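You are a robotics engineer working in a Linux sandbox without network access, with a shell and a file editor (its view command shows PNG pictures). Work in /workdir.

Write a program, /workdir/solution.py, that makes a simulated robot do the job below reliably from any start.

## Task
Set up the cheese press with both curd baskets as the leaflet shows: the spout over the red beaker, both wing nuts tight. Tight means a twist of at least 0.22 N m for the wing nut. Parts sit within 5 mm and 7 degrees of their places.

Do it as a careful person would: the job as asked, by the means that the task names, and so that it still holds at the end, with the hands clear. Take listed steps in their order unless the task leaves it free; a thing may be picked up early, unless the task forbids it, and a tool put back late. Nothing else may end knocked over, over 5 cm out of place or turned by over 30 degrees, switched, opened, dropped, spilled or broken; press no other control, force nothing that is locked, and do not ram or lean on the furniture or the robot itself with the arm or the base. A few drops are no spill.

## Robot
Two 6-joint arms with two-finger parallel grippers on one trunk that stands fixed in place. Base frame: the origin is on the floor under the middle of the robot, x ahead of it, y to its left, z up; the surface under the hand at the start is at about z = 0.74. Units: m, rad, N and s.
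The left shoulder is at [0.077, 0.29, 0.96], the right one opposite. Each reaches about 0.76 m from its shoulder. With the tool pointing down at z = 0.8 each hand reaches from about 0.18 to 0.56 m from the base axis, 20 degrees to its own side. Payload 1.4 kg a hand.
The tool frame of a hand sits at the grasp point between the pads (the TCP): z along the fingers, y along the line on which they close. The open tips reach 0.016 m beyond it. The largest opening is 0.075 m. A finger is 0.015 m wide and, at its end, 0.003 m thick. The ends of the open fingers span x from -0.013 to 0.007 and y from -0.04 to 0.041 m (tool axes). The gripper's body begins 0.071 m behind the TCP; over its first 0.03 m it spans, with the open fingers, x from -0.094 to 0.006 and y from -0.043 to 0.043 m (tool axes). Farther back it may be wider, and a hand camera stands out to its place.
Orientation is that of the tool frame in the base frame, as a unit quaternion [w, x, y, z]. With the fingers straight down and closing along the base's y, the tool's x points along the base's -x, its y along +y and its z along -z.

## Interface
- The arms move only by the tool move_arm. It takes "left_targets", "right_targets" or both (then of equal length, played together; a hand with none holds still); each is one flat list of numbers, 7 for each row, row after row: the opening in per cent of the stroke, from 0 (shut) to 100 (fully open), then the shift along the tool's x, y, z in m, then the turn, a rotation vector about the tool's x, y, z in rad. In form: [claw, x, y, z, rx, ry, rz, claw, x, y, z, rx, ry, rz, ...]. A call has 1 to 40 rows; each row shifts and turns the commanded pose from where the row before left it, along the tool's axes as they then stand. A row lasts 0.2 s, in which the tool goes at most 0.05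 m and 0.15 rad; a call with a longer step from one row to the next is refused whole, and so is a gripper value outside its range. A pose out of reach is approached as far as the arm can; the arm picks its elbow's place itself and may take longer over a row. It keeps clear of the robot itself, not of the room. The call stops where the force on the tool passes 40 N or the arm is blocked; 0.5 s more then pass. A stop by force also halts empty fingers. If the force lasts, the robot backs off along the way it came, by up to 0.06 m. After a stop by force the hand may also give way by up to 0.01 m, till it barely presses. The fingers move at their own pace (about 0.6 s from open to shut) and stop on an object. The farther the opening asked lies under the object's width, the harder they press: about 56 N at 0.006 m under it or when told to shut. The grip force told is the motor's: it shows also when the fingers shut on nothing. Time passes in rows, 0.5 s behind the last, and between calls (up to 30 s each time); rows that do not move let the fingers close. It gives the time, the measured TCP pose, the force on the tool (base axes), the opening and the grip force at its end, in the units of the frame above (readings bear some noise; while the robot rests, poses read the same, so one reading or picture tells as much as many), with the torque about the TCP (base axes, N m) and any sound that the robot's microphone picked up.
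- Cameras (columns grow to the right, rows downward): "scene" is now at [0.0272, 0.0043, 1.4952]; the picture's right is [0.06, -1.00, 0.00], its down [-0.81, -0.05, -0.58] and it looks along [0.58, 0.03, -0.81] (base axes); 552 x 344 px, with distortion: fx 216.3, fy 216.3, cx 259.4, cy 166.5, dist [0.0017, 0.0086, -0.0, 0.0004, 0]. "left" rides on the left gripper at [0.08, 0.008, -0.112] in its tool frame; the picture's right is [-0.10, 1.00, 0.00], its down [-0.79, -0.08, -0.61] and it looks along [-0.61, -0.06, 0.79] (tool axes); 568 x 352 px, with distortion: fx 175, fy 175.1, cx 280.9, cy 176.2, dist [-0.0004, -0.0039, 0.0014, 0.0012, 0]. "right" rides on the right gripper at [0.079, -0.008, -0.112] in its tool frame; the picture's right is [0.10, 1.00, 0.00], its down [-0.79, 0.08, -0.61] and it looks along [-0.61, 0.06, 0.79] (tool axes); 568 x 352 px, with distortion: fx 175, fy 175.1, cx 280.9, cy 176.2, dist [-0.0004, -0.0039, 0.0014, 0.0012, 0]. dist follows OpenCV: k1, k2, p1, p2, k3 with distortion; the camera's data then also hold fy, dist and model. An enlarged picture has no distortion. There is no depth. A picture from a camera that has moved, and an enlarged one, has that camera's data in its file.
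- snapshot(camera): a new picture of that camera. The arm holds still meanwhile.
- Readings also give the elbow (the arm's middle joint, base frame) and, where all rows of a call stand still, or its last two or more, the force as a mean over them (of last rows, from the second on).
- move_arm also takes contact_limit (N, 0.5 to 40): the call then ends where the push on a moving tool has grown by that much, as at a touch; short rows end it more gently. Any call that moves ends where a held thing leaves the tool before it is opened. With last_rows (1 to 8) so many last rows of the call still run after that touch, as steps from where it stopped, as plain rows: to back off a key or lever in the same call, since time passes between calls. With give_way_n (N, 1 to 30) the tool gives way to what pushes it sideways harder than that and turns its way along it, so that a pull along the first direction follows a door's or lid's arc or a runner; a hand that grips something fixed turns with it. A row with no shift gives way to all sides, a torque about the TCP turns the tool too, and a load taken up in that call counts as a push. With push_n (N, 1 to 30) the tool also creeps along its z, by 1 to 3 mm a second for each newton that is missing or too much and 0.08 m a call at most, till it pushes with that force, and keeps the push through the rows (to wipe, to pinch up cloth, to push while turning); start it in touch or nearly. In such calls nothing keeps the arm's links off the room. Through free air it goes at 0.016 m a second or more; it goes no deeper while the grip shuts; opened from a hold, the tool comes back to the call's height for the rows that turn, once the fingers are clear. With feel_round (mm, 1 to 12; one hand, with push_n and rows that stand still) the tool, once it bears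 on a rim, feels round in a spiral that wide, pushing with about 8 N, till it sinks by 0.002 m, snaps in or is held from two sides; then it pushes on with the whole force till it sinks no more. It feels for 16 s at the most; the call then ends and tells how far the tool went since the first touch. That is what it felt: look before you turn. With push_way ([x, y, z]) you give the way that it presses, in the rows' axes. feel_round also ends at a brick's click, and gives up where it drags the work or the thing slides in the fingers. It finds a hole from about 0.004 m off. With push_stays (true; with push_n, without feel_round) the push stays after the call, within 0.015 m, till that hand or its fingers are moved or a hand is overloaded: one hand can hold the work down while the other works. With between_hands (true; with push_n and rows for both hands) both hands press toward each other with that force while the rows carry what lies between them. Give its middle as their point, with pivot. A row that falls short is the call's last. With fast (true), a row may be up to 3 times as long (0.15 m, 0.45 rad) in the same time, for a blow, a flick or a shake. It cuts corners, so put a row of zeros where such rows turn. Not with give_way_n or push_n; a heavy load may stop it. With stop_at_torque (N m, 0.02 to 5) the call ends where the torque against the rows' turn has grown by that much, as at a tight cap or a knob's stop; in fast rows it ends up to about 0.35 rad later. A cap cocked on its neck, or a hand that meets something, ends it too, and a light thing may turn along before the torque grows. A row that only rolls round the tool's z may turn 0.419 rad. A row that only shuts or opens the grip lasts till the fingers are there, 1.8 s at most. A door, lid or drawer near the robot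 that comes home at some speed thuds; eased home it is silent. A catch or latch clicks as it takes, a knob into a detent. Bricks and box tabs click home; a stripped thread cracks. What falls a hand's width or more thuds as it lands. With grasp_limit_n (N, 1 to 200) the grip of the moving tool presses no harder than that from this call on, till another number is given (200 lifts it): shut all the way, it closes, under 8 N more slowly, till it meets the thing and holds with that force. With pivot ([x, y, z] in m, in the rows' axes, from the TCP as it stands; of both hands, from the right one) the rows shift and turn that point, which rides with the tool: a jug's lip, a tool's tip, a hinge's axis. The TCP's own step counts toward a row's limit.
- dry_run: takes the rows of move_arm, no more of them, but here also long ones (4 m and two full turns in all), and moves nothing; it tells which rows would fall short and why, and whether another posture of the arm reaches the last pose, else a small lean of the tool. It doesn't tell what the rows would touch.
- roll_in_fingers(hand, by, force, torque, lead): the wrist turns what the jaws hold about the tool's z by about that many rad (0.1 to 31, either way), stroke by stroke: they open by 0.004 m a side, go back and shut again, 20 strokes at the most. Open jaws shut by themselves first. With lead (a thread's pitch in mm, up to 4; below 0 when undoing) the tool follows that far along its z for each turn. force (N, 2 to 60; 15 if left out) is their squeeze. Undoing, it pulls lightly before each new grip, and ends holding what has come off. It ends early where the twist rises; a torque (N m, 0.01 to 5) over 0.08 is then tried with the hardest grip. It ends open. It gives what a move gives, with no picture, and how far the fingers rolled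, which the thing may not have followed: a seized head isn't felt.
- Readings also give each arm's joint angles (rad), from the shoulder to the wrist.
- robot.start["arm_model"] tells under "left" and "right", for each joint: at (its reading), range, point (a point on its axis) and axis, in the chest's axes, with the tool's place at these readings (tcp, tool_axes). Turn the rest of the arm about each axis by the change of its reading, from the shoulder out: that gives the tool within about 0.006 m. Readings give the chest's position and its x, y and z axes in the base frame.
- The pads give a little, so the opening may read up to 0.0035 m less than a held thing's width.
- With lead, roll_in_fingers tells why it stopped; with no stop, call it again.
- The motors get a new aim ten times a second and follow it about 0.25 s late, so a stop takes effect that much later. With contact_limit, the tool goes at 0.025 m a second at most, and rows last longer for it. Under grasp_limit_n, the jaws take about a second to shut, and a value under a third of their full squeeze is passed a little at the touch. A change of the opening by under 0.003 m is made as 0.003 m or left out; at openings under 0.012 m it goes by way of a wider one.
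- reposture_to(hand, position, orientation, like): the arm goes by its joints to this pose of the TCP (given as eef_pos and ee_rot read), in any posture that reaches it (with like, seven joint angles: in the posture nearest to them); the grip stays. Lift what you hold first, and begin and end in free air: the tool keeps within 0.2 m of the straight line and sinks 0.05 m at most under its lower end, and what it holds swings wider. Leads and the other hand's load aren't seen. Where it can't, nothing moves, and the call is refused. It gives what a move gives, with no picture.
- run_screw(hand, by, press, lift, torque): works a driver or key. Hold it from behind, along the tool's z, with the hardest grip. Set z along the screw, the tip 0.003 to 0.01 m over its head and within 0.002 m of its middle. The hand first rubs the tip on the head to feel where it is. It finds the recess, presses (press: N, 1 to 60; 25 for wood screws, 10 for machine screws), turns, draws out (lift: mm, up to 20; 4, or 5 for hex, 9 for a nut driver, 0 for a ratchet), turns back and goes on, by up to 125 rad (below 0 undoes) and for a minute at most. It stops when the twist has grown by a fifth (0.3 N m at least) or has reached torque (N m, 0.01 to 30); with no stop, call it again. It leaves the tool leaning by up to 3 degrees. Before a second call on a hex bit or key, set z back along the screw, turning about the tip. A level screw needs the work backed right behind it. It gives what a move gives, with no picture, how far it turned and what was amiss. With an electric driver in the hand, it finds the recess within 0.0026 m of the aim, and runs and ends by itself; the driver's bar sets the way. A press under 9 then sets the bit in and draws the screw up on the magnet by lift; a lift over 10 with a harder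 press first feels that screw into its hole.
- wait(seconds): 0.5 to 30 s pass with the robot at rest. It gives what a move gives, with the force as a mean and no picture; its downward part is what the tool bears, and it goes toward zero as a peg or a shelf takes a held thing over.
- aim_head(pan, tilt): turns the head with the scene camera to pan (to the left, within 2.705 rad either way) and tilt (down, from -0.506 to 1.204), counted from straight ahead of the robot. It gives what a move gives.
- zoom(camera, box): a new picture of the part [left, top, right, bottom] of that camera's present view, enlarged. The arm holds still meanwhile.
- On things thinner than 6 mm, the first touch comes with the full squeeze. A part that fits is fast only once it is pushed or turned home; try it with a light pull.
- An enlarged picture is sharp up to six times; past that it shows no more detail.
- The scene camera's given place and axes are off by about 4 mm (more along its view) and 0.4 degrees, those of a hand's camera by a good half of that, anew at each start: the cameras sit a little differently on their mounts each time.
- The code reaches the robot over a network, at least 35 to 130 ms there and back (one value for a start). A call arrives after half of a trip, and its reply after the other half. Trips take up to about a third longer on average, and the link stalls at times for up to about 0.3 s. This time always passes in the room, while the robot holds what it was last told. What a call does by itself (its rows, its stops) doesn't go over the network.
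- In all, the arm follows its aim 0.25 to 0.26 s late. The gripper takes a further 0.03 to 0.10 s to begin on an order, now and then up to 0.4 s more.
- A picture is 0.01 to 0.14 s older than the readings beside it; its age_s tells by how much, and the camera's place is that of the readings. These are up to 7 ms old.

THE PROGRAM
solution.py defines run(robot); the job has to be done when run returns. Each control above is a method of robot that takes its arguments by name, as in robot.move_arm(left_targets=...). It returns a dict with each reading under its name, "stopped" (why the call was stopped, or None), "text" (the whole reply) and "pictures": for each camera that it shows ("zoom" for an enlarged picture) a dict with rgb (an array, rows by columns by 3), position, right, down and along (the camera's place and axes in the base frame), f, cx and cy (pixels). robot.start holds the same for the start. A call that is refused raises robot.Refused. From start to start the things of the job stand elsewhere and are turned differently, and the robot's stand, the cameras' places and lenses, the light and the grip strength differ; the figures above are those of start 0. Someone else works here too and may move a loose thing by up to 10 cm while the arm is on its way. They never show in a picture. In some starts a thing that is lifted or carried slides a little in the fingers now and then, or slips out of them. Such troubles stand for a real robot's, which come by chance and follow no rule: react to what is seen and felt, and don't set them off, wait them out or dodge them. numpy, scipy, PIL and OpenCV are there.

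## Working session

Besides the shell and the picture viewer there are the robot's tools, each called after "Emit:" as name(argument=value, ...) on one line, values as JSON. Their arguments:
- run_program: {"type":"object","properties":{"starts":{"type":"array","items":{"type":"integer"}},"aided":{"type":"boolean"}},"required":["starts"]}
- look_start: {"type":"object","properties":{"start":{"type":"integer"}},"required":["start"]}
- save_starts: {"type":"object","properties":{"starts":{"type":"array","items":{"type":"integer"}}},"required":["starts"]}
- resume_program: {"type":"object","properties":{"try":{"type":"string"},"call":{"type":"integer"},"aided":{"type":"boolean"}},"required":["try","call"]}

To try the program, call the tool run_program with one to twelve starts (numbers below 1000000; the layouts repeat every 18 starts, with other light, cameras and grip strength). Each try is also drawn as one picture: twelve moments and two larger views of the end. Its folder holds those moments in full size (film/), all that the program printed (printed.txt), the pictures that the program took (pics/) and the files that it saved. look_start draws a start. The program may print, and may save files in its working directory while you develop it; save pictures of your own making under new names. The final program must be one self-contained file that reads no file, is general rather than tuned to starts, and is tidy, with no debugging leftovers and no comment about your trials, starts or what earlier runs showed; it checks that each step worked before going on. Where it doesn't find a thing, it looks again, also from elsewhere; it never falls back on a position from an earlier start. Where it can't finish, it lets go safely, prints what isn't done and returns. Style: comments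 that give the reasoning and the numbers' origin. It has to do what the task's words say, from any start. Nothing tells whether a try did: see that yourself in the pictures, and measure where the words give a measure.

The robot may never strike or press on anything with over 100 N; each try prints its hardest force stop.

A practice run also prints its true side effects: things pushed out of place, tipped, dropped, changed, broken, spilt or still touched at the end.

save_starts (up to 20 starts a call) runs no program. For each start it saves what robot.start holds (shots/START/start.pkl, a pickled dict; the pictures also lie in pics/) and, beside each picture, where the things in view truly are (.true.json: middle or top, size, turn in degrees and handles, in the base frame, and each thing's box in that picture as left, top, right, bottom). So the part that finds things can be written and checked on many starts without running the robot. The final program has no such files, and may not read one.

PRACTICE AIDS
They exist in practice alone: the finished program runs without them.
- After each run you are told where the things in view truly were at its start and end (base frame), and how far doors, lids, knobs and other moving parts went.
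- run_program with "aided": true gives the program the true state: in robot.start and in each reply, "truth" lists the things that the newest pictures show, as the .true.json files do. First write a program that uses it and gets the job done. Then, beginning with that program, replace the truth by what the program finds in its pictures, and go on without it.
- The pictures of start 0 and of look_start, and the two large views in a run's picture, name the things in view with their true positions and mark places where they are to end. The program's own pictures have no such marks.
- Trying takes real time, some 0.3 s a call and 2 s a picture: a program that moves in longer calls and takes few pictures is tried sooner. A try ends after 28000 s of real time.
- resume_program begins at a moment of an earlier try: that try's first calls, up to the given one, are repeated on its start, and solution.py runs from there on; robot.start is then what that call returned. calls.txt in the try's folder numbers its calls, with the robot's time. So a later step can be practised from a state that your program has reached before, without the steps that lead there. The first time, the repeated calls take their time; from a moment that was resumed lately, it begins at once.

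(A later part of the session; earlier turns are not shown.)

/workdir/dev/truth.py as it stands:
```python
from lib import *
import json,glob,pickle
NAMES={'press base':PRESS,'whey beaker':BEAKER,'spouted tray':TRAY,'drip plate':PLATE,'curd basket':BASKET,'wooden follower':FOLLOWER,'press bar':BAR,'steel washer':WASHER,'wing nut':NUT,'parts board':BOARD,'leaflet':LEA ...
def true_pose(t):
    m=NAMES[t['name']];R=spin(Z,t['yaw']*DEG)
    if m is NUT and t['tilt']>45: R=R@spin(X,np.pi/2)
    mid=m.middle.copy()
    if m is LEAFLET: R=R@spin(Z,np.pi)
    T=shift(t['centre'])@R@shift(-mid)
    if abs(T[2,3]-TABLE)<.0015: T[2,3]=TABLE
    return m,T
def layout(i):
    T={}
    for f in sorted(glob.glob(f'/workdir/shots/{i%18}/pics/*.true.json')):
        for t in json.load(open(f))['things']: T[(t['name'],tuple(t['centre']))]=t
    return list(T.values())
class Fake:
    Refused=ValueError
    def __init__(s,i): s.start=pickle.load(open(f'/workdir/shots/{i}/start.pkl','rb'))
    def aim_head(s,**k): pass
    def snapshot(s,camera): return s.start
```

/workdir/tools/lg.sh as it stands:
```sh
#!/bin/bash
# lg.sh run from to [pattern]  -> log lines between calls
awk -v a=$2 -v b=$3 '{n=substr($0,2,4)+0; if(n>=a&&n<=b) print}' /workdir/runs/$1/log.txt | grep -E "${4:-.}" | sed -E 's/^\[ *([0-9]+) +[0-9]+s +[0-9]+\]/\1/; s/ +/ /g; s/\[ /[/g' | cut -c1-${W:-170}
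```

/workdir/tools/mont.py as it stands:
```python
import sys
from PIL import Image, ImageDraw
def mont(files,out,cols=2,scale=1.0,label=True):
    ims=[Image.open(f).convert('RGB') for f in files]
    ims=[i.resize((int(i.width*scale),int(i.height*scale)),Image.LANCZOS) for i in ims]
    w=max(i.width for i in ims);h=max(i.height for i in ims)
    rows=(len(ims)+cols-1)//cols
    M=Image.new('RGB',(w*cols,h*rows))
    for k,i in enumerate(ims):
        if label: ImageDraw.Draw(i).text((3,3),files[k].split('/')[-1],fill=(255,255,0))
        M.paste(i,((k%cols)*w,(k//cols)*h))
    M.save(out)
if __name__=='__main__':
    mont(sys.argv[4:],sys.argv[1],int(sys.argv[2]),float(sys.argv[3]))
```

Emit:
run_program(starts=[149,152,153,155,156,157,158,159,160,161,162,172])

```text
start 149: the program ran to its end; ended at 1787 s after 1605 calls; force stops 0; side effects: none; picture: runs/059_start149/film.png
truly, at the start (base frame, m): press base middle [0.444, 0.059, 0.851], turned 89.0 degrees; whey beaker middle [0.593, 0.113, 0.756], turned -152.0 degrees; spouted tray middle [0.404, -0.16, 0.749], turned -86.0 degrees; drip plate middle [0.638, -0.062, 0.752], turned -112.0 degrees; curd basket middle [0.41, 0.289, 0.766], turned -93.0 degrees; wooden follower middle [0.43, 0.435, 0.756], turned 109.0 degrees; curd basket middle [0.566, 0.293, 0.766], turned -111.0 degrees; wooden follower middle [0.673, 0.436, 0.756], turned 65.0 degrees; press bar middle [0.485, -0.335, 0.749], turned 3.0 degrees; steel washer middle [0.484, -0.269, 0.757], turned -90.0 degrees; steel washer middle [0.531, -0.269, 0.757], turned -90.0 degrees; wing nut middle [0.574, -0.205, 0.748], turned -151.0 degrees; wing nut middle [0.624, -0.271, 0.748], turned -153.0 degrees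; parts board middle [0.459, -0.269, 0.748], turned -90.0 degrees
truly, at the end (base frame, m): press base middle [0.444, 0.059, 0.851], turned 89.0 degrees; whey beaker middle [0.503, 0.057, 0.779], turned -124.0 degrees; spouted tray middle [0.432, 0.06, 0.807], turned 89.0 degrees; drip plate middle [0.418, 0.057, 0.866], turned -103.0 degrees; curd basket middle [0.42, 0.058, 0.827], turned -149.0 degrees; wooden follower middle [0.42, 0.057, 0.845], turned 58.0 degrees; curd basket middle [0.42, 0.058, 0.891], turned -169.0 degrees; wooden follower middle [0.421, 0.058, 0.909], turned 24.0 degrees; press bar middle [0.421, 0.06, 0.934], turned 88.0 degrees; steel washer middle [0.423, 0.148, 0.944], turned 27.0 degrees; steel washer middle [0.418, -0.028, 0.944], turned -130.0 degrees; wing nut middle [0.422, 0.147, 0.956], turned 97.0 degrees; wing nut middle [0.418, -0.029, 0.956], turned 17.0 degrees
Trouble: the drip plate is not where it was.
Trouble: the wing nut has slid too far in the fingers.
The press is set up.

start 152: the program ran to its end; ended at 1678 s after 1544 calls; force stops 0; side effects: none; picture: runs/059_start152/film.png
truly, at the start (base frame, m): press base middle [0.446, 0.204, 0.851], turned -79.0 degrees; whey beaker middle [0.279, 0.246, 0.756], turned 130.0 degrees; spouted tray middle [0.407, 0.001, 0.749], turned -85.0 degrees; drip plate middle [0.334, -0.265, 0.752], turned -83.0 degrees; curd basket middle [0.336, 0.471, 0.766], turned 155.0 degrees; wooden follower middle [0.321, 0.654, 0.756], turned -40.0 degrees; curd basket middle [0.521, 0.421, 0.766], turned 3.0 degrees; wooden follower middle [0.618, 0.556, 0.756], turned -119.0 degrees; press bar middle [0.505, -0.236, 0.749], turned -103.0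 degrees; steel washer middle [0.336, -0.113, 0.757], turned -96.0 degrees; steel washer middle [0.383, -0.117, 0.757], turned -96.0 degrees; wing nut middle [0.274, -0.116, 0.756], turned -51.0 degrees; wing nut middle [0.283, 0.035, 0.748], turned -9.0 degrees; parts board middle [0.311, -0.11, 0.748], turned -96.0 degrees
truly, at the end (base frame, m): press base middle [0.447, 0.204, 0.851], turned -79.0 degrees; whey beaker middle [0.389, 0.194, 0.779], turned 71.0 degrees; spouted tray middle [0.461, 0.207, 0.807], turned -79.0 degrees; drip plate middle [0.47, 0.208, 0.866], turned 45.0 degrees; curd basket middle [0.47, 0.208, 0.827], turned 59.0 degrees; wooden follower middle [0.47, 0.207, 0.845], turned -90.0 degrees; curd basket middle [0.47, 0.208, 0.891], turned -10.0 degrees; wooden follower middle [0.469, 0.207, 0.909], turned -139.0 degrees; press bar middle [0.47, 0.208, 0.934], turned 100.0 degrees; steel washer middle [0.454, 0.295, 0.943], turned -46.0 degrees; steel washer middle [0.485, 0.122, 0.944], turned -44.0 degrees; wing nut middle [0.454, 0.295, 0.956], turned -122.0 degrees; wing nut middle [0.486, 0.122, 0.956], turned 71.0 degrees
Trouble: the drip plate is not where it was.
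The press is set up.

start 153: the program ran to its end; ended at 1689 s after 1499 calls; force stops 0; side effects: none; picture: runs/059_start153/film.png
truly, at the start (base frame, m): press base middle [0.38, 0.067, 0.851], turned -10.0 degrees; whey beaker middle [0.317, 0.27, 0.756], turned 166.0 degrees; spouted tray middle [0.233, -0.132, 0.749], turned -97.0 degrees; drip plate middle [0.456, -0.124, 0.752], turned -81.0 degrees; curd basket middle [0.21, 0.293, 0.766], turned -175.0 degrees; wooden follower middle [0.278, 0.448, 0.756], turned 136.0 degrees; curd basket middle [0.455, 0.264, 0.766], turned 109.0 degrees; wooden follower middle [0.526, 0.427, 0.756], turned -2.0 degrees; press bar middle [0.339, -0.338, 0.749], turned -173.0 degrees; steel washer middle [0.356, -0.24, 0.757], turned -88.0 degrees; steel washer middle [0.403, -0.238, 0.757], turned -88.0 degrees; wing nut middle [0.239, -0.408, 0.748], turned 170.0 degrees; wing nut middle [0.547, -0.229, 0.748], turned 145.0 degrees; parts board middle [0.331, -0.24, 0.748], turned -88.0 degrees
truly, at the end (base frame, m): press base middle [0.38, 0.069, 0.851], turned -10.0 degrees; whey beaker middle [0.37, 0.011, 0.779], turned 55.0 degrees; spouted tray middle [0.383, 0.083, 0.806], turned -10.0 degrees; drip plate middle [0.385, 0.093, 0.867], turned -84.0 degrees; curd basket middle [0.385, 0.094, 0.891], turned -100.0 degrees; wooden follower middle [0.384, 0.092, 0.845], turned 116.0 degrees; curd basket middle [0.384, 0.092, 0.827], turned 94.0 degrees; wooden follower middle [0.385, 0.094, 0.909], turned -42.0 degrees; press bar middle [0.385, 0.092, 0.934], turned -10.0 degrees; steel washer middle [0.471, 0.076, 0.944], turned -51.0 degrees; steel washer middle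 [0.297, 0.108, 0.944], turned -98.0 degrees; wing nut middle [0.471, 0.077, 0.957], turned -159.0 degrees; wing nut middle [0.298, 0.107, 0.956], turned 80.0 degrees
Trouble: the basket is not where it was.
The press is set up.

start 155: the program ran to its end; ended at 1848 s after 1761 calls; force stops 0; side effects: none; picture: runs/059_start155/film.png
truly, at the start (base frame, m): press base middle [0.426, 0.15, 0.851], turned -90.0 degrees; whey beaker middle [0.264, 0.215, 0.756], turned -106.0 degrees; spouted tray middle [0.305, -0.049, 0.749], turned -91.0 degrees; drip plate middle [0.499, -0.065, 0.752], turned -90.0 degrees; curd basket middle [0.41, 0.363, 0.766], turned -81.0 degrees; wooden follower middle [0.352, 0.537, 0.756], turned 167.0 degrees; curd basket middle [0.563, 0.355, 0.766], turned -1.0 degrees; wooden follower middle [0.49, 0.56, 0.756], turned -41.0 degrees; press bar middle [0.447, -0.3, 0.749], turned -178.0 degrees; steel washer middle [0.531, -0.205, 0.757], turned -81.0 degrees; steel washer middle [0.578, -0.197, 0.757], turned -81.0 degrees; wing nut middle [0.32, -0.204, 0.748], turned -130.0 degrees; wing nut middle [0.591, 0.114, 0.748], turned 38.0 degrees; parts board middle [0.506, -0.209, 0.748], turned -81.0 degrees
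truly, at the end (base frame, m): press base middle [0.426, 0.15, 0.851], turned -90.0 degrees; whey beaker middle [0.366, 0.151, 0.779], turned -18.0 degrees; spouted tray middle [0.44, 0.15, 0.807], turned -90.0 degrees; drip plate middle [0.45, 0.151, 0.866], turned -81.0 degrees; curd basket middle [0.45, 0.151, 0.827], turned -158.0 degrees; wooden follower middle [0.45, 0.15, 0.845], turned 107.0 degrees; curd basket middle [0.451, 0.149, 0.891], turned 0.0 degrees; wooden follower middle [0.452, 0.15, 0.909], turned -90.0 degrees; press bar middle [0.451, 0.151, 0.934], turned -90.0 degrees; steel washer middle [0.451, 0.062, 0.943], turned 15.0 degrees; steel washer middle [0.45, 0.239, 0.944], turned 30.0 degrees; wing nut middle [0.45, 0.238, 0.956], turned 75.0 degrees; wing nut middle [0.45, 0.062, 0.956], turned -123.0 degrees
The press is set up.

start 156: the program ran to its end; ended at 1923 s after 1912 calls; force stops 0; side effects: none; picture: runs/059_start156/film.png
truly, at the start (base frame, m): press base middle [0.469, 0.103, 0.851], turned -9.0 degrees; whey beaker middle [0.266, 0.124, 0.756], turned 55.0 degrees; spouted tray middle [0.323, -0.116, 0.749], turned -92.0 degrees; drip plate middle [0.541, -0.119, 0.752], turned -90.0 degrees; curd basket middle [0.355, 0.326, 0.766], turned 96.0 degrees; wooden follower middle [0.291, 0.499, 0.756], turned -62.0 degrees; curd basket middle [0.483, 0.357, 0.766], turned -107.0 degrees; wooden follower middle [0.46, 0.566, 0.756], turned 50.0 degrees; press bar middle [0.425, -0.275, 0.749], turned -1.0 degrees; steel washer middle [0.42, -0.218, 0.757], turned -90.0 degrees; steel washer middle [0.467, -0.218, 0.757], turned -90.0 degrees; wing nut middle [0.481, -0.404, 0.748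], turned -131.0 degrees; wing nut middle [0.288, -0.351, 0.748], turned 44.0 degrees; parts board middle [0.395, -0.218, 0.748], turned -90.0 degrees
truly, at the end (base frame, m): press base middle [0.47, 0.104, 0.851], turned -9.0 degrees; whey beaker middle [0.461, 0.046, 0.779], turned 24.0 degrees; spouted tray middle [0.473, 0.117, 0.807], turned -9.0 degrees; drip plate middle [0.475, 0.129, 0.866], turned -90.0 degrees; curd basket middle [0.473, 0.127, 0.827], turned 114.0 degrees; wooden follower middle [0.474, 0.127, 0.845], turned -111.0 degrees; curd basket middle [0.475, 0.127, 0.891], turned -44.0 degrees; wooden follower middle [0.476, 0.128, 0.909], turned 24.0 degrees; press bar middle [0.474, 0.127, 0.934], turned -9.0 degrees; steel washer middle [0.56, 0.113, 0.944], turned -42.0 degrees; steel washer middle [0.386, 0.141, 0.943], turned -108.0 degrees; wing nut middle [0.386, 0.141, 0.956], turned -91.0 degrees; wing nut middle [0.56, 0.114, 0.956], turned 17.0 degrees
Trouble: the left arm was stopped in row 7 (left hand): the held thing left the tool; the commanded pose is now the measured one.
Trouble: the left arm was stopped in row 6 (left hand): the held thing left the tool; the commanded pose is now the measured one.
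The press is set up.

start 157: the program ran to its end; ended at 2497 s after 2283 calls; force stops 0; side effects: none; picture: runs/059_start157/film.png
truly, at the start (base frame, m): press base middle [0.535, 0.074, 0.851], turned 0.0 degrees; whey beaker middle [0.336, -0.101, 0.756], turned 20.0 degrees; spouted tray middle [0.455, -0.156, 0.749], turned 102.0 degrees; drip plate middle [0.682, -0.137, 0.752], turned 129.0 degrees; curd basket middle [0.412, 0.261, 0.766], turned 156.0 degrees; wooden follower middle [0.42, 0.398, 0.756], turned 160.0 degrees; curd basket middle [0.683, 0.29, 0.766], turned -97.0 degrees; wooden follower middle [0.664, 0.454, 0.756], turned 7.0 degrees; press bar middle [0.447, -0.475, 0.749], turned 176.0 degrees; steel washer middle [0.502, -0.269, 0.757], turned -91.0 degrees; steel washer middle [0.549, -0.27, 0.757], turned -91.0 degrees; wing nut middle [0.68, -0.313, 0.748], turned 103.0 degrees; wing nut middle [0.332, -0.276, 0.748], turned -112.0 degrees; parts board middle [0.477, -0.269, 0.748], turned -91.0 degrees
truly, at the end (base frame, m): press base middle [0.499, 0.075, 0.851], turned -6.0 degrees; whey beaker middle [0.492, 0.017, 0.779], turned -17.0 degrees; spouted tray middle [0.502, 0.088, 0.807], turned -3.0 degrees; drip plate middle [0.503, 0.098, 0.866], turned 153.0 degrees; curd basket middle [0.503, 0.097, 0.827], turned 146.0 degrees; wooden follower middle [0.502, 0.097, 0.845], turned 162.0 degrees; curd basket middle [0.503, 0.097, 0.891], turned -136.0 degrees; wooden follower middle [0.504, 0.096, 0.909], turned -31.0 degrees; press bar middle [0.502, 0.099, 0.934], turned 174.0 degrees; steel washer middle [0.589, 0.089, 0.944], turned 4.0 degrees; steel washer middle [0.414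, 0.109, 0.943], turned -107.0 degrees; wing nut middle [0.414, 0.108, 0.956], turned -38.0 degrees; wing nut middle [0.589, 0.09, 0.956], turned 54.0 degrees
Trouble: neither arm can bring the wing nut to its place.
Trouble: neither arm can bring the wing nut to its place.
Trouble: neither arm can bring the wing nut to its place.
Trouble: neither arm can bring the wing nut to its place.
Trouble: neither arm can bring the wing nut to its place.
Trouble: the wing nut does not stay in its place.
The press is set up.

start 158: the program ran to its end; ended at 1760 s after 1622 calls; force stops 0; side effects: none; picture: runs/059_start158/film.png
truly, at the start (base frame, m): press base middle [0.379, 0.195, 0.851], turned -90.0 degrees; whey beaker middle [0.233, 0.275, 0.756], turned -50.0 degrees; spouted tray middle [0.263, -0.004, 0.749], turned -92.0 degrees; drip plate middle [0.502, -0.013, 0.752], turned -98.0 degrees; curd basket middle [0.251, 0.436, 0.766], turned 164.0 degrees; wooden follower middle [0.257, 0.568, 0.756], turned -156.0 degrees; curd basket middle [0.482, 0.416, 0.766], turned 30.0 degrees; wooden follower middle [0.391, 0.59, 0.756], turned 10.0 degrees; press bar middle [0.477, -0.271, 0.749], turned 121.0 degrees; steel washer middle [0.309, -0.118, 0.757], turned -94.0 degrees; steel washer middle [0.356, -0.121, 0.757], turned -94.0 degrees; wing nut middle [0.201, -0.188, 0.748], turned -79.0 degrees; wing nut middle [0.231, 0.131, 0.748], turned -7.0 degrees; parts board middle [0.284, -0.116, 0.748], turned -94.0 degrees
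truly, at the end (base frame, m): press base middle [0.38, 0.197, 0.851], turned -90.0 degrees; whey beaker middle [0.321, 0.196, 0.779], turned 27.0 degrees; spouted tray middle [0.393, 0.196, 0.807], turned -90.0 degrees; drip plate middle [0.404, 0.196, 0.866], turned -80.0 degrees; curd basket middle [0.406, 0.197, 0.827], turned 178.0 degrees; wooden follower middle [0.405, 0.196, 0.845], turned -176.0 degrees; curd basket middle [0.404, 0.196, 0.891], turned -64.0 degrees; wooden follower middle [0.406, 0.196, 0.909], turned -40.0 degrees; press bar middle [0.405, 0.197, 0.934], turned 90.0 degrees; steel washer middle [0.404, 0.285, 0.944], turned -53.0 degrees; steel washer middle [0.405, 0.11, 0.943], turned -84.0 degrees; wing nut middle [0.404, 0.109, 0.956], turned -94.0 degrees; wing nut middle [0.403, 0.285, 0.956], turned -104.0 degrees
Trouble: the left arm was stopped in row 3 (left hand): the held thing left the tool; the commanded pose is now the measured one.
The press is set up.

start 159: the program ran to its end; ended at 1802 s after 1561 calls; force stops 0; side effects: none; picture: runs/059_start159/film.png
truly, at the start (base frame, m): press base middle [0.465, 0.16, 0.851], turned -88.0 degrees; whey beaker middle [0.286, 0.47, 0.756], turned -174.0 degrees; spouted tray middle [0.347, -0.062, 0.749], turned -100.0 degrees; drip plate middle [0.625, -0.056, 0.752], turned -98.0 degrees; curd basket middle [0.386, 0.359, 0.766], turned -100.0 degrees; wooden follower middle [0.29, 0.579, 0.756], turned 70.0 degrees; curd basket middle [0.511, 0.386, 0.766], turned -177.0 degrees; wooden follower middle [0.5, 0.589, 0.756], turned -18.0 degrees; press bar middle [0.537, -0.318, 0.749], turned -104.0 degrees; steel washer middle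 [0.364, -0.176, 0.757], turned -81.0 degrees; steel washer middle [0.411, -0.169, 0.757], turned -81.0 degrees; wing nut middle [0.47, -0.046, 0.748], turned 108.0 degrees; wing nut middle [0.279, 0.069, 0.748], turned -25.0 degrees; parts board middle [0.34, -0.18, 0.748], turned -81.0 degrees
truly, at the end (base frame, m): press base middle [0.466, 0.161, 0.851], turned -88.0 degrees; whey beaker middle [0.406, 0.16, 0.779], turned 98.0 degrees; spouted tray middle [0.479, 0.161, 0.807], turned -88.0 degrees; drip plate middle [0.489, 0.162, 0.866], turned -92.0 degrees; curd basket middle [0.489, 0.161, 0.827], turned -147.0 degrees; wooden follower middle [0.488, 0.162, 0.845], turned 12.0 degrees; curd basket middle [0.49, 0.163, 0.891], turned 81.0 degrees; wooden follower middle [0.49, 0.162, 0.909], turned -66.0 degrees; press bar middle [0.489, 0.162, 0.934], turned -88.0 degrees; steel washer middle [0.486, 0.25, 0.943], turned -43.0 degrees; steel washer middle [0.491, 0.074, 0.944], turned -69.0 degrees; wing nut middle [0.486, 0.25, 0.956], turned -141.0 degrees; wing nut middle [0.493, 0.074, 0.956], turned 47.0 degrees
Trouble: the basket is not where it was.
Trouble: the right arm was stopped in row 7 (right hand): the held thing left the tool; the commanded pose is now the measured one.
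The press is set up.

start 160: the program ran to its end; ended at 1960 s after 1871 calls; force stops 0; side effects: none; picture: runs/059_start160/film.png
truly, at the start (base frame, m): press base middle [0.495, 0.032, 0.851], turned 4.0 degrees; whey beaker middle [0.286, 0.049, 0.756], turned -23.0 degrees; spouted tray middle [0.303, -0.157, 0.749], turned -84.0 degrees; drip plate middle [0.46, -0.155, 0.752], turned -177.0 degrees; curd basket middle [0.304, 0.227, 0.766], turned -7.0 degrees; wooden follower middle [0.359, 0.384, 0.756], turned -134.0 degrees; curd basket middle [0.426, 0.245, 0.766], turned -92.0 degrees; wooden follower middle [0.564, 0.255, 0.756], turned 6.0 degrees; press bar middle [0.382, -0.427, 0.749], turned 23.0 degrees; steel washer middle [0.425, -0.288, 0.757], turned -71.0 degrees; steel washer middle [0.469, -0.273, 0.757], turned -71.0 degrees; wing nut middle [0.609, -0.235, 0.748], turned 96.0 degrees; wing nut middle [0.259, -0.319, 0.748], turned 27.0 degrees; parts board middle [0.401, -0.297, 0.748], turned -71.0 degrees
truly, at the end (base frame, m): press base middle [0.46, 0.038, 0.851], turned -4.0 degrees; whey beaker middle [0.455, -0.02, 0.779], turned -26.0 degrees; spouted tray middle [0.462, 0.051, 0.806], turned -4.0 degrees; drip plate middle [0.46, 0.06, 0.867], turned -135.0 degrees; curd basket middle [0.463, 0.061, 0.891], turned 83.0 degrees; wooden follower middle [0.462, 0.059, 0.845], turned -110.0 degrees; curd basket middle [0.462, 0.06, 0.827], turned -73.0 degrees; wooden follower middle [0.463, 0.059, 0.909], turned -39.0 degrees; press bar middle [0.463, 0.061, 0.934], turned -4.0 degrees; steel washer middle [0.549, 0.055, 0.944], turned 14.0 degrees; steel washer middle [0.374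, 0.068, 0.944], turned 23.0 degrees; wing nut middle [0.374, 0.068, 0.956], turned 152.0 degrees; wing nut middle [0.55, 0.055, 0.957], turned 149.0 degrees
Trouble: the left arm was stopped in row 8 (left hand): the held thing left the tool; the commanded pose is now the measured one.
Trouble: the left arm was stopped in row 6 (left hand): the held thing left the tool; the commanded pose is now the measured one.
Trouble: the right arm was stopped in row 7 (right hand): the held thing left the tool; the commanded pose is now the measured one.
The press is set up.

start 161: the program ran to its end; ended at 1809 s after 1564 calls; force stops 0; side effects: none; picture: runs/059_start161/film.png
truly, at the start (base frame, m): press base middle [0.372, 0.165, 0.851], turned -91.0 degrees; whey beaker middle [0.212, 0.256, 0.756], turned 18.0 degrees; spouted tray middle [0.281, -0.057, 0.749], turned -76.0 degrees; drip plate middle [0.492, -0.051, 0.752], turned -100.0 degrees; curd basket middle [0.264, 0.377, 0.766], turned -151.0 degrees; wooden follower middle [0.278, 0.543, 0.756], turned -35.0 degrees; curd basket middle [0.418, 0.379, 0.766], turned -79.0 degrees; wooden follower middle [0.467, 0.573, 0.756], turned 8.0 degrees; press bar middle [0.373, -0.363, 0.749], turned 133.0 degrees; steel washer middle [0.37, -0.168, 0.757], turned -90.0 degrees; steel washer middle [0.417, -0.168, 0.757], turned -90.0 degrees; wing nut middle [0.192, -0.22, 0.748], turned 149.0 degrees; wing nut middle [0.33, -0.22, 0.748], turned 13.0 degrees; parts board middle [0.345, -0.168, 0.748], turned -90.0 degrees; leaflet middle [0.73, 0.116, 0.873], turned -83.0 degrees
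truly, at the end (base frame, m): press base middle [0.372, 0.165, 0.851], turned -91.0 degrees; whey beaker middle [0.314, 0.166, 0.779], turned 150.0 degrees; spouted tray middle [0.386, 0.164, 0.806], turned -91.0 degrees; drip plate middle [0.398, 0.164, 0.867], turned -77.0 degrees; curd basket middle [0.397, 0.165, 0.891], turned 12.0 degrees; wooden follower middle [0.398, 0.164, 0.845], turned -76.0 degrees; curd basket middle [0.397, 0.164, 0.827], turned -165.0 degrees; wooden follower middle [0.398, 0.164, 0.909], turned -1.0 degrees; press bar middle [0.397, 0.166, 0.934], turned -91.0 degrees; steel washer middle [0.399, 0.253, 0.944], turned -34.0 degrees; steel washer middle [0.395, 0.077, 0.944], turned -118.0 degrees; wing nut middle [0.395, 0.077, 0.956], turned 106.0 degrees; wing nut middle [0.398, 0.253, 0.957], turned 81.0 degrees
Trouble: the right arm was stopped in row 1 (right hand): the held thing left the tool; the commanded pose is now the measured one.
The press is set up.

start 162: the program ran to its end; ended at 873 s after 838 calls; force stops 0; side effects: none; picture: runs/059_start162/film.png
truly, at the start (base frame, m): press base middle [0.414, 0.154, 0.851], turned 92.0 degrees; whey beaker middle [0.192, 0.127, 0.756], turned -53.0 degrees; spouted tray middle [0.246, -0.07, 0.749], turned -87.0 degrees; drip plate middle [0.447, -0.055, 0.752], turned -87.0 degrees; curd basket middle [0.268, 0.376, 0.766], turned 147.0 degrees; wooden follower middle [0.269, 0.523, 0.756], turned 83.0 degrees; curd basket middle [0.433, 0.396, 0.766], turned 158.0 degrees; wooden follower middle [0.464, 0.53, 0.756], turned 156.0 degrees; press bar middle [0.336, -0.304, 0.749], turned 12.0 degrees; steel washer middle [0.341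, -0.194, 0.757], turned -102.0 degrees; steel washer middle [0.387, -0.204, 0.757], turned -102.0 degrees; wing nut middle [0.536, -0.1, 0.748], turned 101.0 degrees; wing nut middle [0.232, -0.171, 0.756], turned 33.0 degrees; parts board middle [0.317, -0.189, 0.748], turned -102.0 degrees; leaflet middle [0.727, 0.244, 0.873], turned -107.0 degrees
truly, at the end (base frame, m): press base middle [0.448, 0.098, 0.851], turned 114.0 degrees; whey beaker middle [0.503, 0.123, 0.779], turned -71.0 degrees; spouted tray middle [0.435, 0.093, 0.807], turned 114.0 degrees; drip plate middle [0.426, 0.09, 0.867], turned -59.0 degrees; curd basket middle [0.425, 0.09, 0.892], turned -35.0 degrees; wooden follower middle [0.427, 0.089, 0.846], turned 107.0 degrees; curd basket middle [0.426, 0.088, 0.828], turned 86.0 degrees; wooden follower middle [0.426, 0.091, 0.91], turned 150.0 degrees; press bar middle [0.427, 0.09, 0.935], turned 114.0 degrees; steel washer middle [0.461, 0.008, 0.945], turned -27.0 degrees; steel washer middle [0.39, 0.17, 0.945], turned -25.0 degrees; wing nut middle [0.536, -0.1, 0.748], turned 101.0 degrees; wing nut middle [0.462, 0.008, 0.964], turned 18.0 degrees
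Trouble: the right arm was stopped in row 3 (right hand): the held thing left the tool; the commanded pose is now the measured one.
Trouble: the right arm was stopped in row 10 (right hand): the held thing left the tool; the commanded pose is now the measured one.
Given up: index 102 is out of bounds for axis 1 with size 101.
Not done: the wing nut is not in place; the wing nut is not in place; the wing nuts are not tight.

start 172: the program ran to its end; ended at 1884 s after 1394 calls; force stops 0; side effects: none; picture: runs/059_start172/film.png
truly, at the start (base frame, m): press base middle [0.331, 0.072, 0.851], turned -88.0 degrees; whey beaker middle [0.506, 0.132, 0.756], turned -121.0 degrees; spouted tray middle [0.229, -0.134, 0.749], turned -105.0 degrees; drip plate middle [0.536, -0.047, 0.752], turned -83.0 degrees; curd basket middle [0.253, 0.281, 0.766], turned 4.0 degrees; wooden follower middle [0.288, 0.457, 0.756], turned -136.0 degrees; curd basket middle [0.471, 0.31, 0.766], turned 65.0 degrees; wooden follower middle [0.526, 0.464, 0.756], turned 173.0 degrees; press bar middle [0.404, -0.439, 0.749], turned 138.0 degrees; steel washer middle [0.452, -0.165, 0.757], turned -84.0 degrees; steel washer middle [0.498, -0.16, 0.757], turned -84.0 degrees; wing nut middle [0.18, 0.112, 0.748], turned 65.0 degrees; wing nut middle [0.431, -0.292, 0.748], turned 162.0 degrees; parts board middle [0.427, -0.168, 0.748], turned -84.0 degrees; leaflet middle [0.725, 0.17, 0.873], turned -86.0 degrees
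truly, at the end (base frame, m): press base middle [0.33, 0.071, 0.851], turned -89.0 degrees; whey beaker middle [0.271, 0.07, 0.779], turned -132.0 degrees; spouted tray middle [0.344, 0.072, 0.807], turned -89.0 degrees; drip plate middle [0.354, 0.072, 0.867], turned -47.0 degrees; curd basket middle [0.355, 0.071, 0.892], turned 151.0 degrees; wooden follower middle [0.354, 0.071, 0.846], turned 115.0 degrees; curd basket middle [0.354, 0.071, 0.828], turned 163.0 degrees; wooden follower middle [0.354, 0.071, 0.91], turned 73.0 degrees; press bar middle [0.354, 0.072, 0.935], turned -89.0 degrees; steel washer middle [0.355, -0.016, 0.945], turned -103.0 degrees; steel washer middle [0.353, 0.16, 0.945], turned -98.0 degrees; wing nut middle [0.153, 0.118, 0.748], turned -5.0 degrees; wing nut middle [0.356, -0.017, 0.958], turned 78.0 degrees
Trouble: the fingers missed the wing nut.
Trouble: the basket is not where it was.
Trouble: neither arm can bring the wing nut to its place.
Trouble: neither arm can bring the wing nut to its place.
Trouble: neither arm can bring the wing nut to its place.
Trouble: neither arm can bring the wing nut to its place.
Trouble: neither arm can bring the wing nut to its place.
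Trouble: neither arm can bring the wing nut to its place.
Trouble: neither arm can bring the wing nut to its place.
Trouble: neither arm can bring the wing nut to its place.
Trouble: neither arm can bring the wing nut to its place.
Trouble: neither arm can bring the wing nut to its place.
Given up: ten tries have failed.
Not done: the wing nut is not in place; the wing nuts are not tight.
```

```bash
cd /workdir; sed -n '690,838p' runs/059_start162/calls.txt | awk '{printf "%s:%s:%s ", $1,$2,substr($4,1,3)}'; echo; ls runs/059_start162/film runs/059_start162/pics | tail -130 | grep png | tr '\n' ' '; cat tools/pics.py
```

```text
690:725.6:mov 691:727.4:mov 692:729.2:mov 693:729.2:zoo 694:733.3:mov 695:734.1:mov 696:734.8:mov 697:734.9:zoo 698:735.2:zoo 699:735.5:zoo 700:736.6:mov 701:737.4:mov 702:737.5:zoo 703:737.9:zoo 704:738.1:zoo 705:739.3:mov 706:740.1:mov 707:740.9:mov 708:741.7:mov 709:742.5:mov 710:743.3:mov 711:744.1:mov 712:744.8:mov 713:745.6:mov 714:746.4:mov 715:747.2:mov 716:748.0:mov 717:748.1:zoo 718:749.1:mov 719:750.3:mov 720:751.9:mov 721:752.0:zoo 722:752.2:zoo 723:756.9:mov 724:757.7:mov 725:757.8:zoo 726:758.9:mov 727:759.7:mov 728:759.9:zoo 729:760.9:mov 730:761.6:mov 731:762.4:mov 732:763.2:mov 733:764.0:mov 734:764.8:mov 735:766.8:mov 736:768.4:mov 737:768.5:zoo 738:769.6:wai 739:769.7:zoo 740:770.8:wai 741:770.9:zoo 742:772.0:wai 743:777.5:mov 744:778.3:mov 745:778.4:zoo 746:778.6:zoo 747:778.9:zoo 748:780.0:mov 749:780.1:zoo 750:780.4:zoo 751:780.6:zoo 752:781.5:mov 753:782.3:mov 754:783.1:mov 755:783.9:mov 756:784.7:mov 757:785.5:mov 758:786.2:mov 759:787.0:mov 760:787.9:mov 761:788.6:mov 762:789.4:mov 763:789.5:zoo 764:790.5:mov 765:791.6:mov 766:793.2:mov 767:793.5:zoo 768:793.8:zoo 769:808.9:mov 770:809.7:rep 771:813.9:mov 772:814.7:mov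 773:814.8:zoo 774:816.0:wai 775:816.1:zoo 776:817.2:wai 777:817.4:zoo 778:818.5:wai 779:819.9:mov 780:820.0:zoo 781:820.9:mov 782:821.7:mov 783:822.5:mov 784:823.3:mov 785:824.1:mov 786:824.9:mov 787:825.8:mov 788:826.6:mov 789:827.4:mov 790:828.2:mov 791:829.0:mov 792:830.8:mov 793:832.8:mov 794:832.9:zoo 795:838.0:mov 796:838.7:mov 797:838.8:zoo 798:839.1:zoo 799:840.2:wai 800:840.3:zoo 801:840.5:zoo 802:841.6:mov 803:841.7:zoo 804:842.0:zoo 805:842.2:zoo 806:843.1:mov 807:843.9:mov 808:844.7:mov 809:845.5:mov 810:846.3:mov 811:847.1:mov 812:847.9:mov 813:848.6:mov 814:849.4:mov 815:850.2:mov 816:851.0:mov 817:851.8:mov 818:854.2:mov 819:856.0:mov 820:859.8:mov 821:861.0:mov 822:862.6:mov 823:867.8:mov 824:868.6:rep 825:868.8:zoo 826:869.0:zoo 827:869.3:zoo 828:869.5:zoo 829:869.6:zoo 830:869.7:zoo 831:869.8:zoo 832:869.9:zoo 833:870.0:zoo 834:870.1:zoo 835:870.2:zoo 836:870.3:zoo 837:871.9:zoo 838:872.5:zoo 
669_zoom.png 695_zoom.png 697_zoom.png 699_zoom.png 702_zoom.png 704_zoom.png 706_zoom.png 711_zoom.png 713_zoom.png 715_zoom.png 717_zoom.png 724_zoom.png 726_zoom.png 730_zoom.png 732_zoom.png 741_zoom.png 745_zoom.png 746_zoom.png 747_zoom.png 750_zoom.png 751_zoom.png 752_zoom.png 765_zoom.png 769_zoom.png 770_zoom.png 774_zoom.png 777_zoom.png 786_zoom.png 788_zoom.png 790_zoom.png 794_zoom.png 795_zoom.png 796_zoom.png 798_zoom.png 799_zoom.png 800_zoom.png 812_zoom.png 816_zoom.png 817_zoom.png 823_zoom.png 825_zoom.png 827_zoom.png 830_zoom.png 844_zoom.png 847_zoom.png 848_zoom.png 850_zoom.png 851_zoom.png 853_zoom.png 854_zoom.png 855_zoom.png 876_zoom.png 877_zoom.png 878_zoom.png 879_zoom.png 880_zoom.png 881_zoom.png 882_zoom.png 883_zoom.png 884_zoom.png 885_zoom.png 886_zoom.png 887_zoom.png 888_zoom.png 889_zoom.png """pics.py RUN first last -> picture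 files of those calls (by order of zoom/snapshot calls)"""
import sys,glob
d='/workdir/runs/'+sys.argv[1]
calls=[int(l.split()[0]) for l in open(d+'/calls.txt') if l.split()[-1] in('zoom','snapshot')]
fs=[f for f in sorted(glob.glob(d+'/pics/*.png'),key=lambda f:int(f.split('/')[-1].split('_')[0])) if not f.split('/')[-1].startswith('000')]
m=dict(zip(calls,fs));print(len(calls),len(fs),file=sys.stderr)
print(*[m[int(a)] for a in sys.argv[2:]])
```

View /workdir/runs/059_start162/film.png

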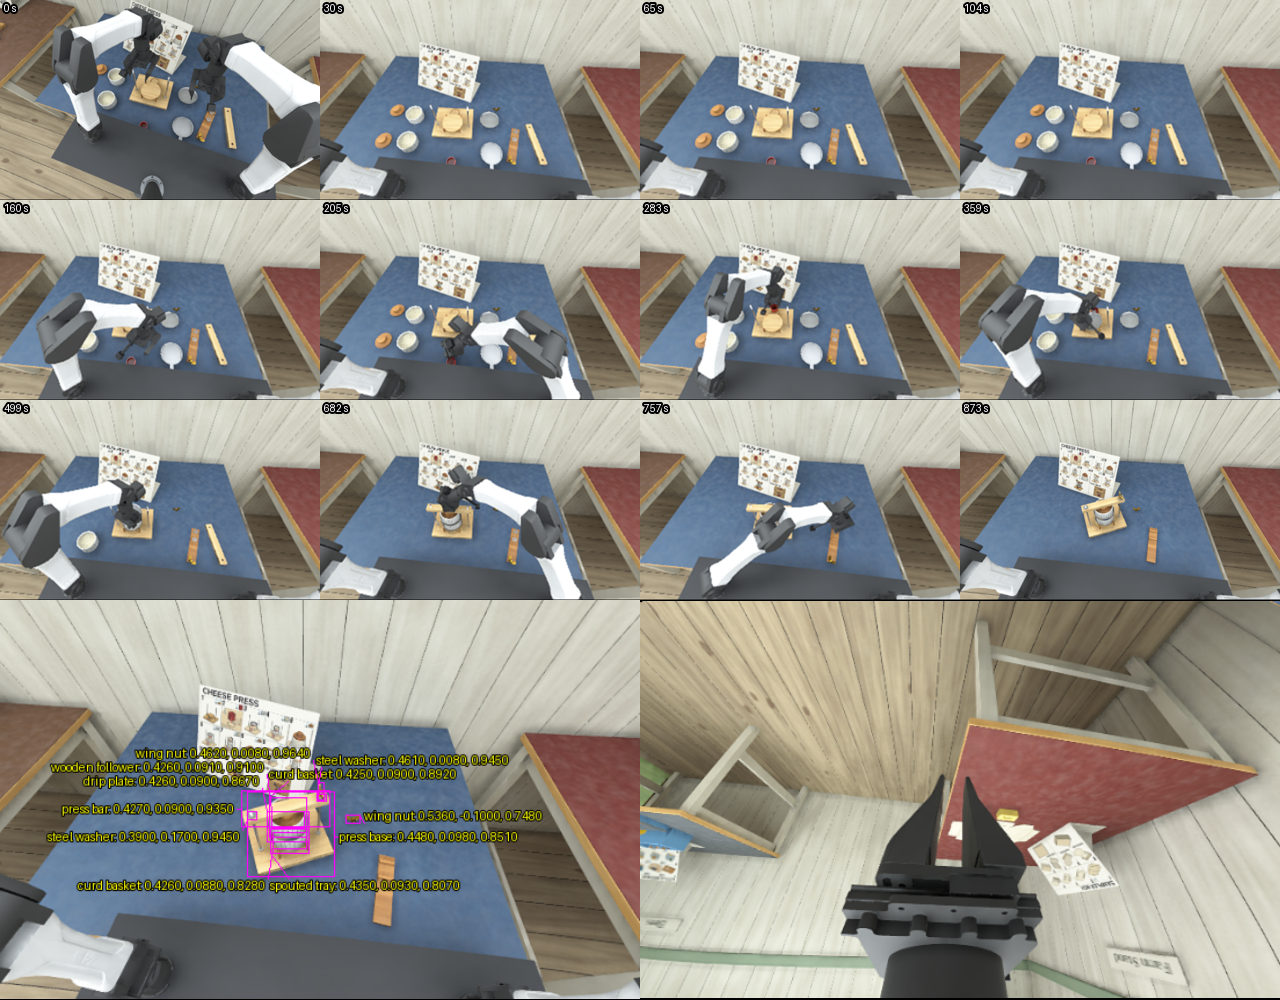

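```bash
cd /workdir; rm -f view/*; python tools/mont.py view/a.png 3 0.75 $(python tools/pics.py 059_start162 780 794 797 798 800 801 803 804 805) ; ls runs/059_start162/film
```

```text
00_0s.png
01_30s.png
02_65s.png
03_104s.png
04_160s.png
05_205s.png
06_283s.png
07_359s.png
08_499s.png
09_682s.png
10_757s.png
11_873s.png306 306
```

View /workdir/view/a.png

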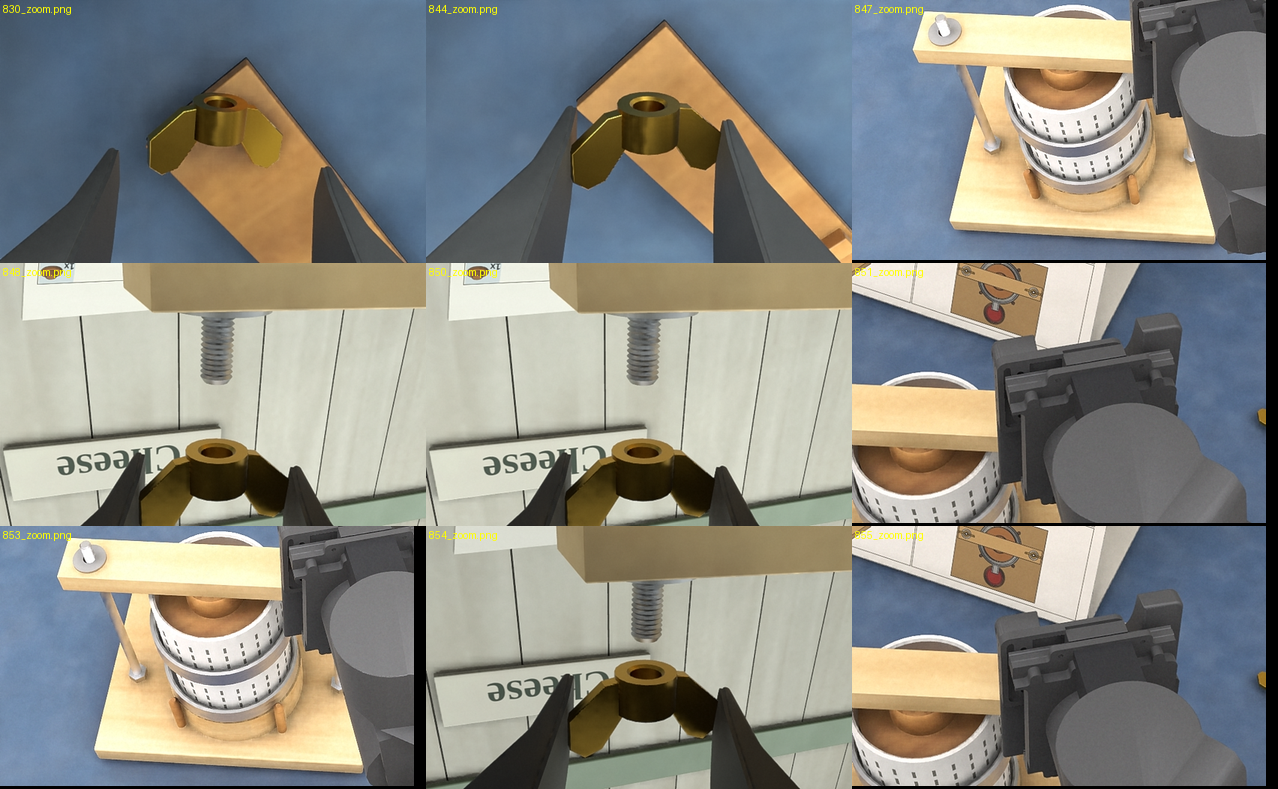

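```bash
cd /workdir; rm -f view/*; sed -n '70,200p' runs/059_start172/calls.txt | awk '{printf "%s:%s:%s ", $1,$2,substr($4,1,3)}'; echo; W=200 tools/lg.sh 058_start154 60 175 '>>|TROUBLE|==|grip|travel|lower|settle' | head -40; ls dev; cat dev/plan_test.py | head -40
```

```text
70:114.0:wai 71:114.1:zoo 72:116.9:mov 73:117.0:zoo 74:121.2:mov 75:121.3:zoo 76:126.1:mov 77:126.9:rep 78:127.0:zoo 79:127.1:zoo 80:127.2:zoo 81:127.2:zoo 82:127.3:zoo 83:127.4:zoo 84:127.5:zoo 85:127.6:zoo 86:127.7:zoo 87:140.1:zoo 88:140.9:zoo 89:141.7:zoo 90:142.3:zoo 91:151.0:mov 92:151.0:zoo 93:151.1:zoo 94:151.2:zoo 95:151.3:zoo 96:153.5:zoo 97:154.0:zoo 98:154.8:zoo 99:155.3:zoo 100:156.0:zoo 101:156.2:zoo 102:156.4:zoo 103:156.6:zoo 104:161.5:mov 105:161.6:zoo 106:166.7:mov 107:167.5:rep 108:167.6:zoo 109:167.7:zoo 110:167.8:zoo 111:167.9:zoo 112:168.0:zoo 113:168.1:zoo 114:168.2:zoo 115:168.3:zoo 116:168.4:zoo 117:170.7:zoo 118:171.8:zoo 119:172.1:zoo 120:172.6:zoo 121:173.3:zoo 122:174.2:zoo 123:174.4:zoo 124:174.6:zoo 125:175.1:zoo 126:175.3:zoo 127:175.5:zoo 128:177.2:zoo 129:177.8:zoo 130:178.4:zoo 131:179.1:zoo 132:179.8:zoo 133:179.9:zoo 134:180.2:zoo 135:180.4:zoo 136:184.9:zoo 137:189.5:zoo 138:190.2:zoo 139:190.8:zoo 140:200.0:mov 141:200.1:zoo 142:201.1:wai 143:201.2:zoo 144:201.3:zoo 145:201.4:zoo 146:201.5:zoo 147:202.8:zoo 148:211.7:mov 149:212.5:rep 150:216.1:mov 151:216.1:zoo 152:217.2:wai 153:217.3:zoo 154:225.1:mov 155:225.9:mov 156:226.0:zoo 157:227.2:mov 158:228.0:mov 159:228.0:zoo 160:228.8:mov 161:229.6:mov 162:230.6:mov 163:231.3:mov 164:232.1:mov 165:232.9:mov 166:233.7:mov 167:235.6:mov 168:236.6:mov 169:237.8:mov 170:239.6:mov 171:246.4:mov 172:247.2:rep 173:247.3:zoo 174:247.6:zoo 175:247.8:zoo 176:248.0:zoo 177:248.8:zoo 178:249.0:zoo 179:249.2:zoo 180:249.4:zoo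 181:249.6:zoo 182:249.8:zoo 183:250.0:zoo 184:250.2:zoo 185:250.4:zoo 186:250.6:zoo 187:250.7:zoo 188:250.8:zoo 189:250.9:zoo 190:251.0:zoo 191:251.1:zoo 192:251.1:zoo 193:251.2:zoo 194:251.3:zoo 195:257.8:mov 196:257.8:zoo 197:257.9:zoo 198:258.0:zoo 199:258.1:zoo 200:259.6:zoo 
63 travel right to [0.316 -0.086 1.03 ] q [0.74 -0.37 0.5 -0.87 0.19 1.16]
64 >> survey 
65 travel right to [0.099 -0.585 1.063] q [-1.49 -0. -0.09 -0.3 0. 0. ]
79 >> peek tray
80 travel right to [0.243 -0.138 0.925] q [0.66 0.31 0.22 -0.27 0.03 -0.31]
91 >> lose tray
92 travel right to [0.264 -0.14 0.854] q [0.53 0.25 0.52 -0.73 0.07 -0.6 ]
94 travel right to [0.097 -0.587 1.06 ] q [-1.5 0. -0.09 -0.31 0.01 0. ]
110 find scene follower [0.287 0.464 0.74 ] tilt 0 | est-true [-0.9 7.1 0.1] true [0.288, 0.457, 0.756] tilt 0 yaw -136.0
112 find scene follower [0.524 0.469 0.74 ] tilt 0 | est-true [-2.4 5.2 -0. ] true [0.526, 0.464, 0.756] tilt 0 yaw 173.0
118 >> peek wing nut
119 travel left to [0.245 0.032 0.926] q [-1.17 0.18 0.24 -0.52 0.03 -1.65]
124 >> lose wing nut
125 travel left to [0.204 0.115 0.928] q [-0.79 0.25 0.26 -0.23 -0.03 1.01]
126 >> move wing nut [0.166 0.126 0.749] left pinch 4R cost 14.0 lean -20 tilt 91 roll 3 to AWAY
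127 travel left to [0.189 0.122 0.801] q [-0.75 0.41 0.64 -0.87 -0.18 0.67]
128 settle left miss [-1.6 -0.3 -0.9] 0.39 lead [0. 0. 0.] [0. 0. 0.]
130 settle left miss [-0.9 -1.3 -0.1] 0.22 lead [0. 0. 0.] [0. 0. 0.]
134 settle left miss [-0.2 -0.6 -0.2] 0.07 lead [-1.3 -0.7 -0. ] [-0.1 0.1 -0.2]
142 lower left above 1.4 miss [0.5 0.3 -1.4] F [2.8, -1.5, 4.6]
144 grip left 0.0 -> 14.3 32.1N
146 >> put_away left
147 travel left to [0.377 0.414 0.785] q [0.5 0.77 0.08 -0.65 -0.17 0.57]
149 settle left miss [-0.9 1.5 1.2] 0.20 lead [-1.6 1.5 0. ] [-0.5 -0. -0.2]
162 lower left above 1.6 miss [0.6 0.4 -1.6] F [-1.8, -0.5, 4.0]
164 grip left 58.0 -> 58.0 0.0N
166 travel left to [0.105 0.606 1.054] q [1.49 0.02 -0.09 -0.31 -0.01 0.01]
167 >> lose wing nut
167 >> survey 
__pycache__
core0.py
data.py
geo2.py
geo_parts.py
geo_press.py
hooks.py
kin0.py
lib.py
p48.py
plan_test.py
press_fit.pkl
t.py
t10.py
t11.py
t12.py
t13.py
t14.py
t15.py
t16.py
t17.py
t18.py
t19.py
t2.py
t20.py
t21.py
t22.py
t23.py
t24.py
t25.py
t26.py
t27.py
t28.py
t29.py
t3.py
t30.py
t31.py
t32.py
t33.py
t4.py
t40.py
t41.py
t42.py
t43.py
t44.py
t45.py
t46.py
t47.py
t49.py
t5.py
t50.py
t51.py
t52.py
t53.py
t6.py
t60.py
t61.py
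t62.py
t63.py
t64.py
t65.py
t66.py
t67.py
t7.py
t8.py
t9.py
tray_fits.pkl
truth.py
vis0.py
x_drift.py
x_drop.py
x_roll.py
from truth import *
import time,sys
def world(i):
    w=Job(Fake(i))
    for t in layout(i):
        m,T=true_pose(t);th=[x for x in w.missing if x.model is m][0];th.local=T;w.missing.remove(th);w.things.append(th)
    w.lost,w.missing=w.missing,[]
    w.ground=np.array([t.pose()[:3,3] for t in w.things[1:] if t.model is not LEAFLET])
    for a in w.arms: a.joints=parked(a);a.command=link_poses(a.foot,a.joints)[-1]
    return w
if __name__=='__main__':
  for i in map(int,sys.argv[1:]) if sys.argv[1:] else range(18):
    t0=time.time();w=world(i);out=[];legs=[]
    def move(th,c,to):
        if to is None:
            a=c.arm;a.way=c;c.roll=np.eye(4);a.held=th;th.put(a,a.pose()@inverse(c.tool),np.zeros((6,6)));got=[]
            w.set_down=lambda arm,seat:got.append(seat);w.put_away(a);to=got[0];T=to.arrival(w,a);a.held=a.way=None
            legs.append(f'{a.side[0]}R{ROUGH[th.model].index(c.pinch)}/{c.cost:.1f}>{to.pose()[:2,3].round(2)}');th.put(None,to.pose(),np.zeros((6,6)));return
        lean=lambda T:f'{np.degrees(np.arcsin(-T[2,0])):.0f}';m=th.model
        a=c.arm;a.way=c;c.roll=np.eye(4);a.held=th;th.put(a,a.pose()@inverse(c.tool),np.zeros((6,6)));c.turn=to.arrival(w,a);a.held=a.way=None
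        legs.append(f"{c.arm.side[0]}{PINCHES[m].index(c.pinch)}/{c.cost:.1f}/>{lean(to.pose()@c.turn@c.tool)}");w.c=c.cost
        th.put(to.base,to.pose()@(c.turn if m is not WASHER else np.eye(4)),np.zeros((6,6)))
    w.move=move
    for n in w.all(NUT): w.make_way(n)
    if legs: out.append('ASIDE:'+'+'.join(legs))
    w.nuts.sort(key=lambda seat: -seat.pose()[0, 3])
    for seat in w.seats[:-2]+w.nuts:
        legs=[]
        if seat is w.bar:
            arm,pull=w.pull()
            if pull.any():
                class Stop(Exception): pass
                def travel(arm,T): out.append(f'PULL:{arm.side[0]} {(pull*1e3).round()} grip {((inverse(w.press.pose())@T@rise(.04))[:3,3]*1e3).round()} lean {np.degrees(np.arccos(-T[2,2])):.0f} q {arm.solve(T).round(1)}');raise Stop
                w.travel=travel
                try: w.draw_near(w.press.pose()[:3,3]);out.append('NOPULL')
                except Stop: pass
                w.press.local=shift(pull)@w.press.local
                out.append('free %.0f'%(1e3*w.clearance(carry(w.press.pose(),PRESS.inside)[None],0,[t for t in w.things if t.parent is not w.press and t is not w.press])[0]))
        try: w.fill(seat)
        except Trouble: legs.append('FAIL')
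```

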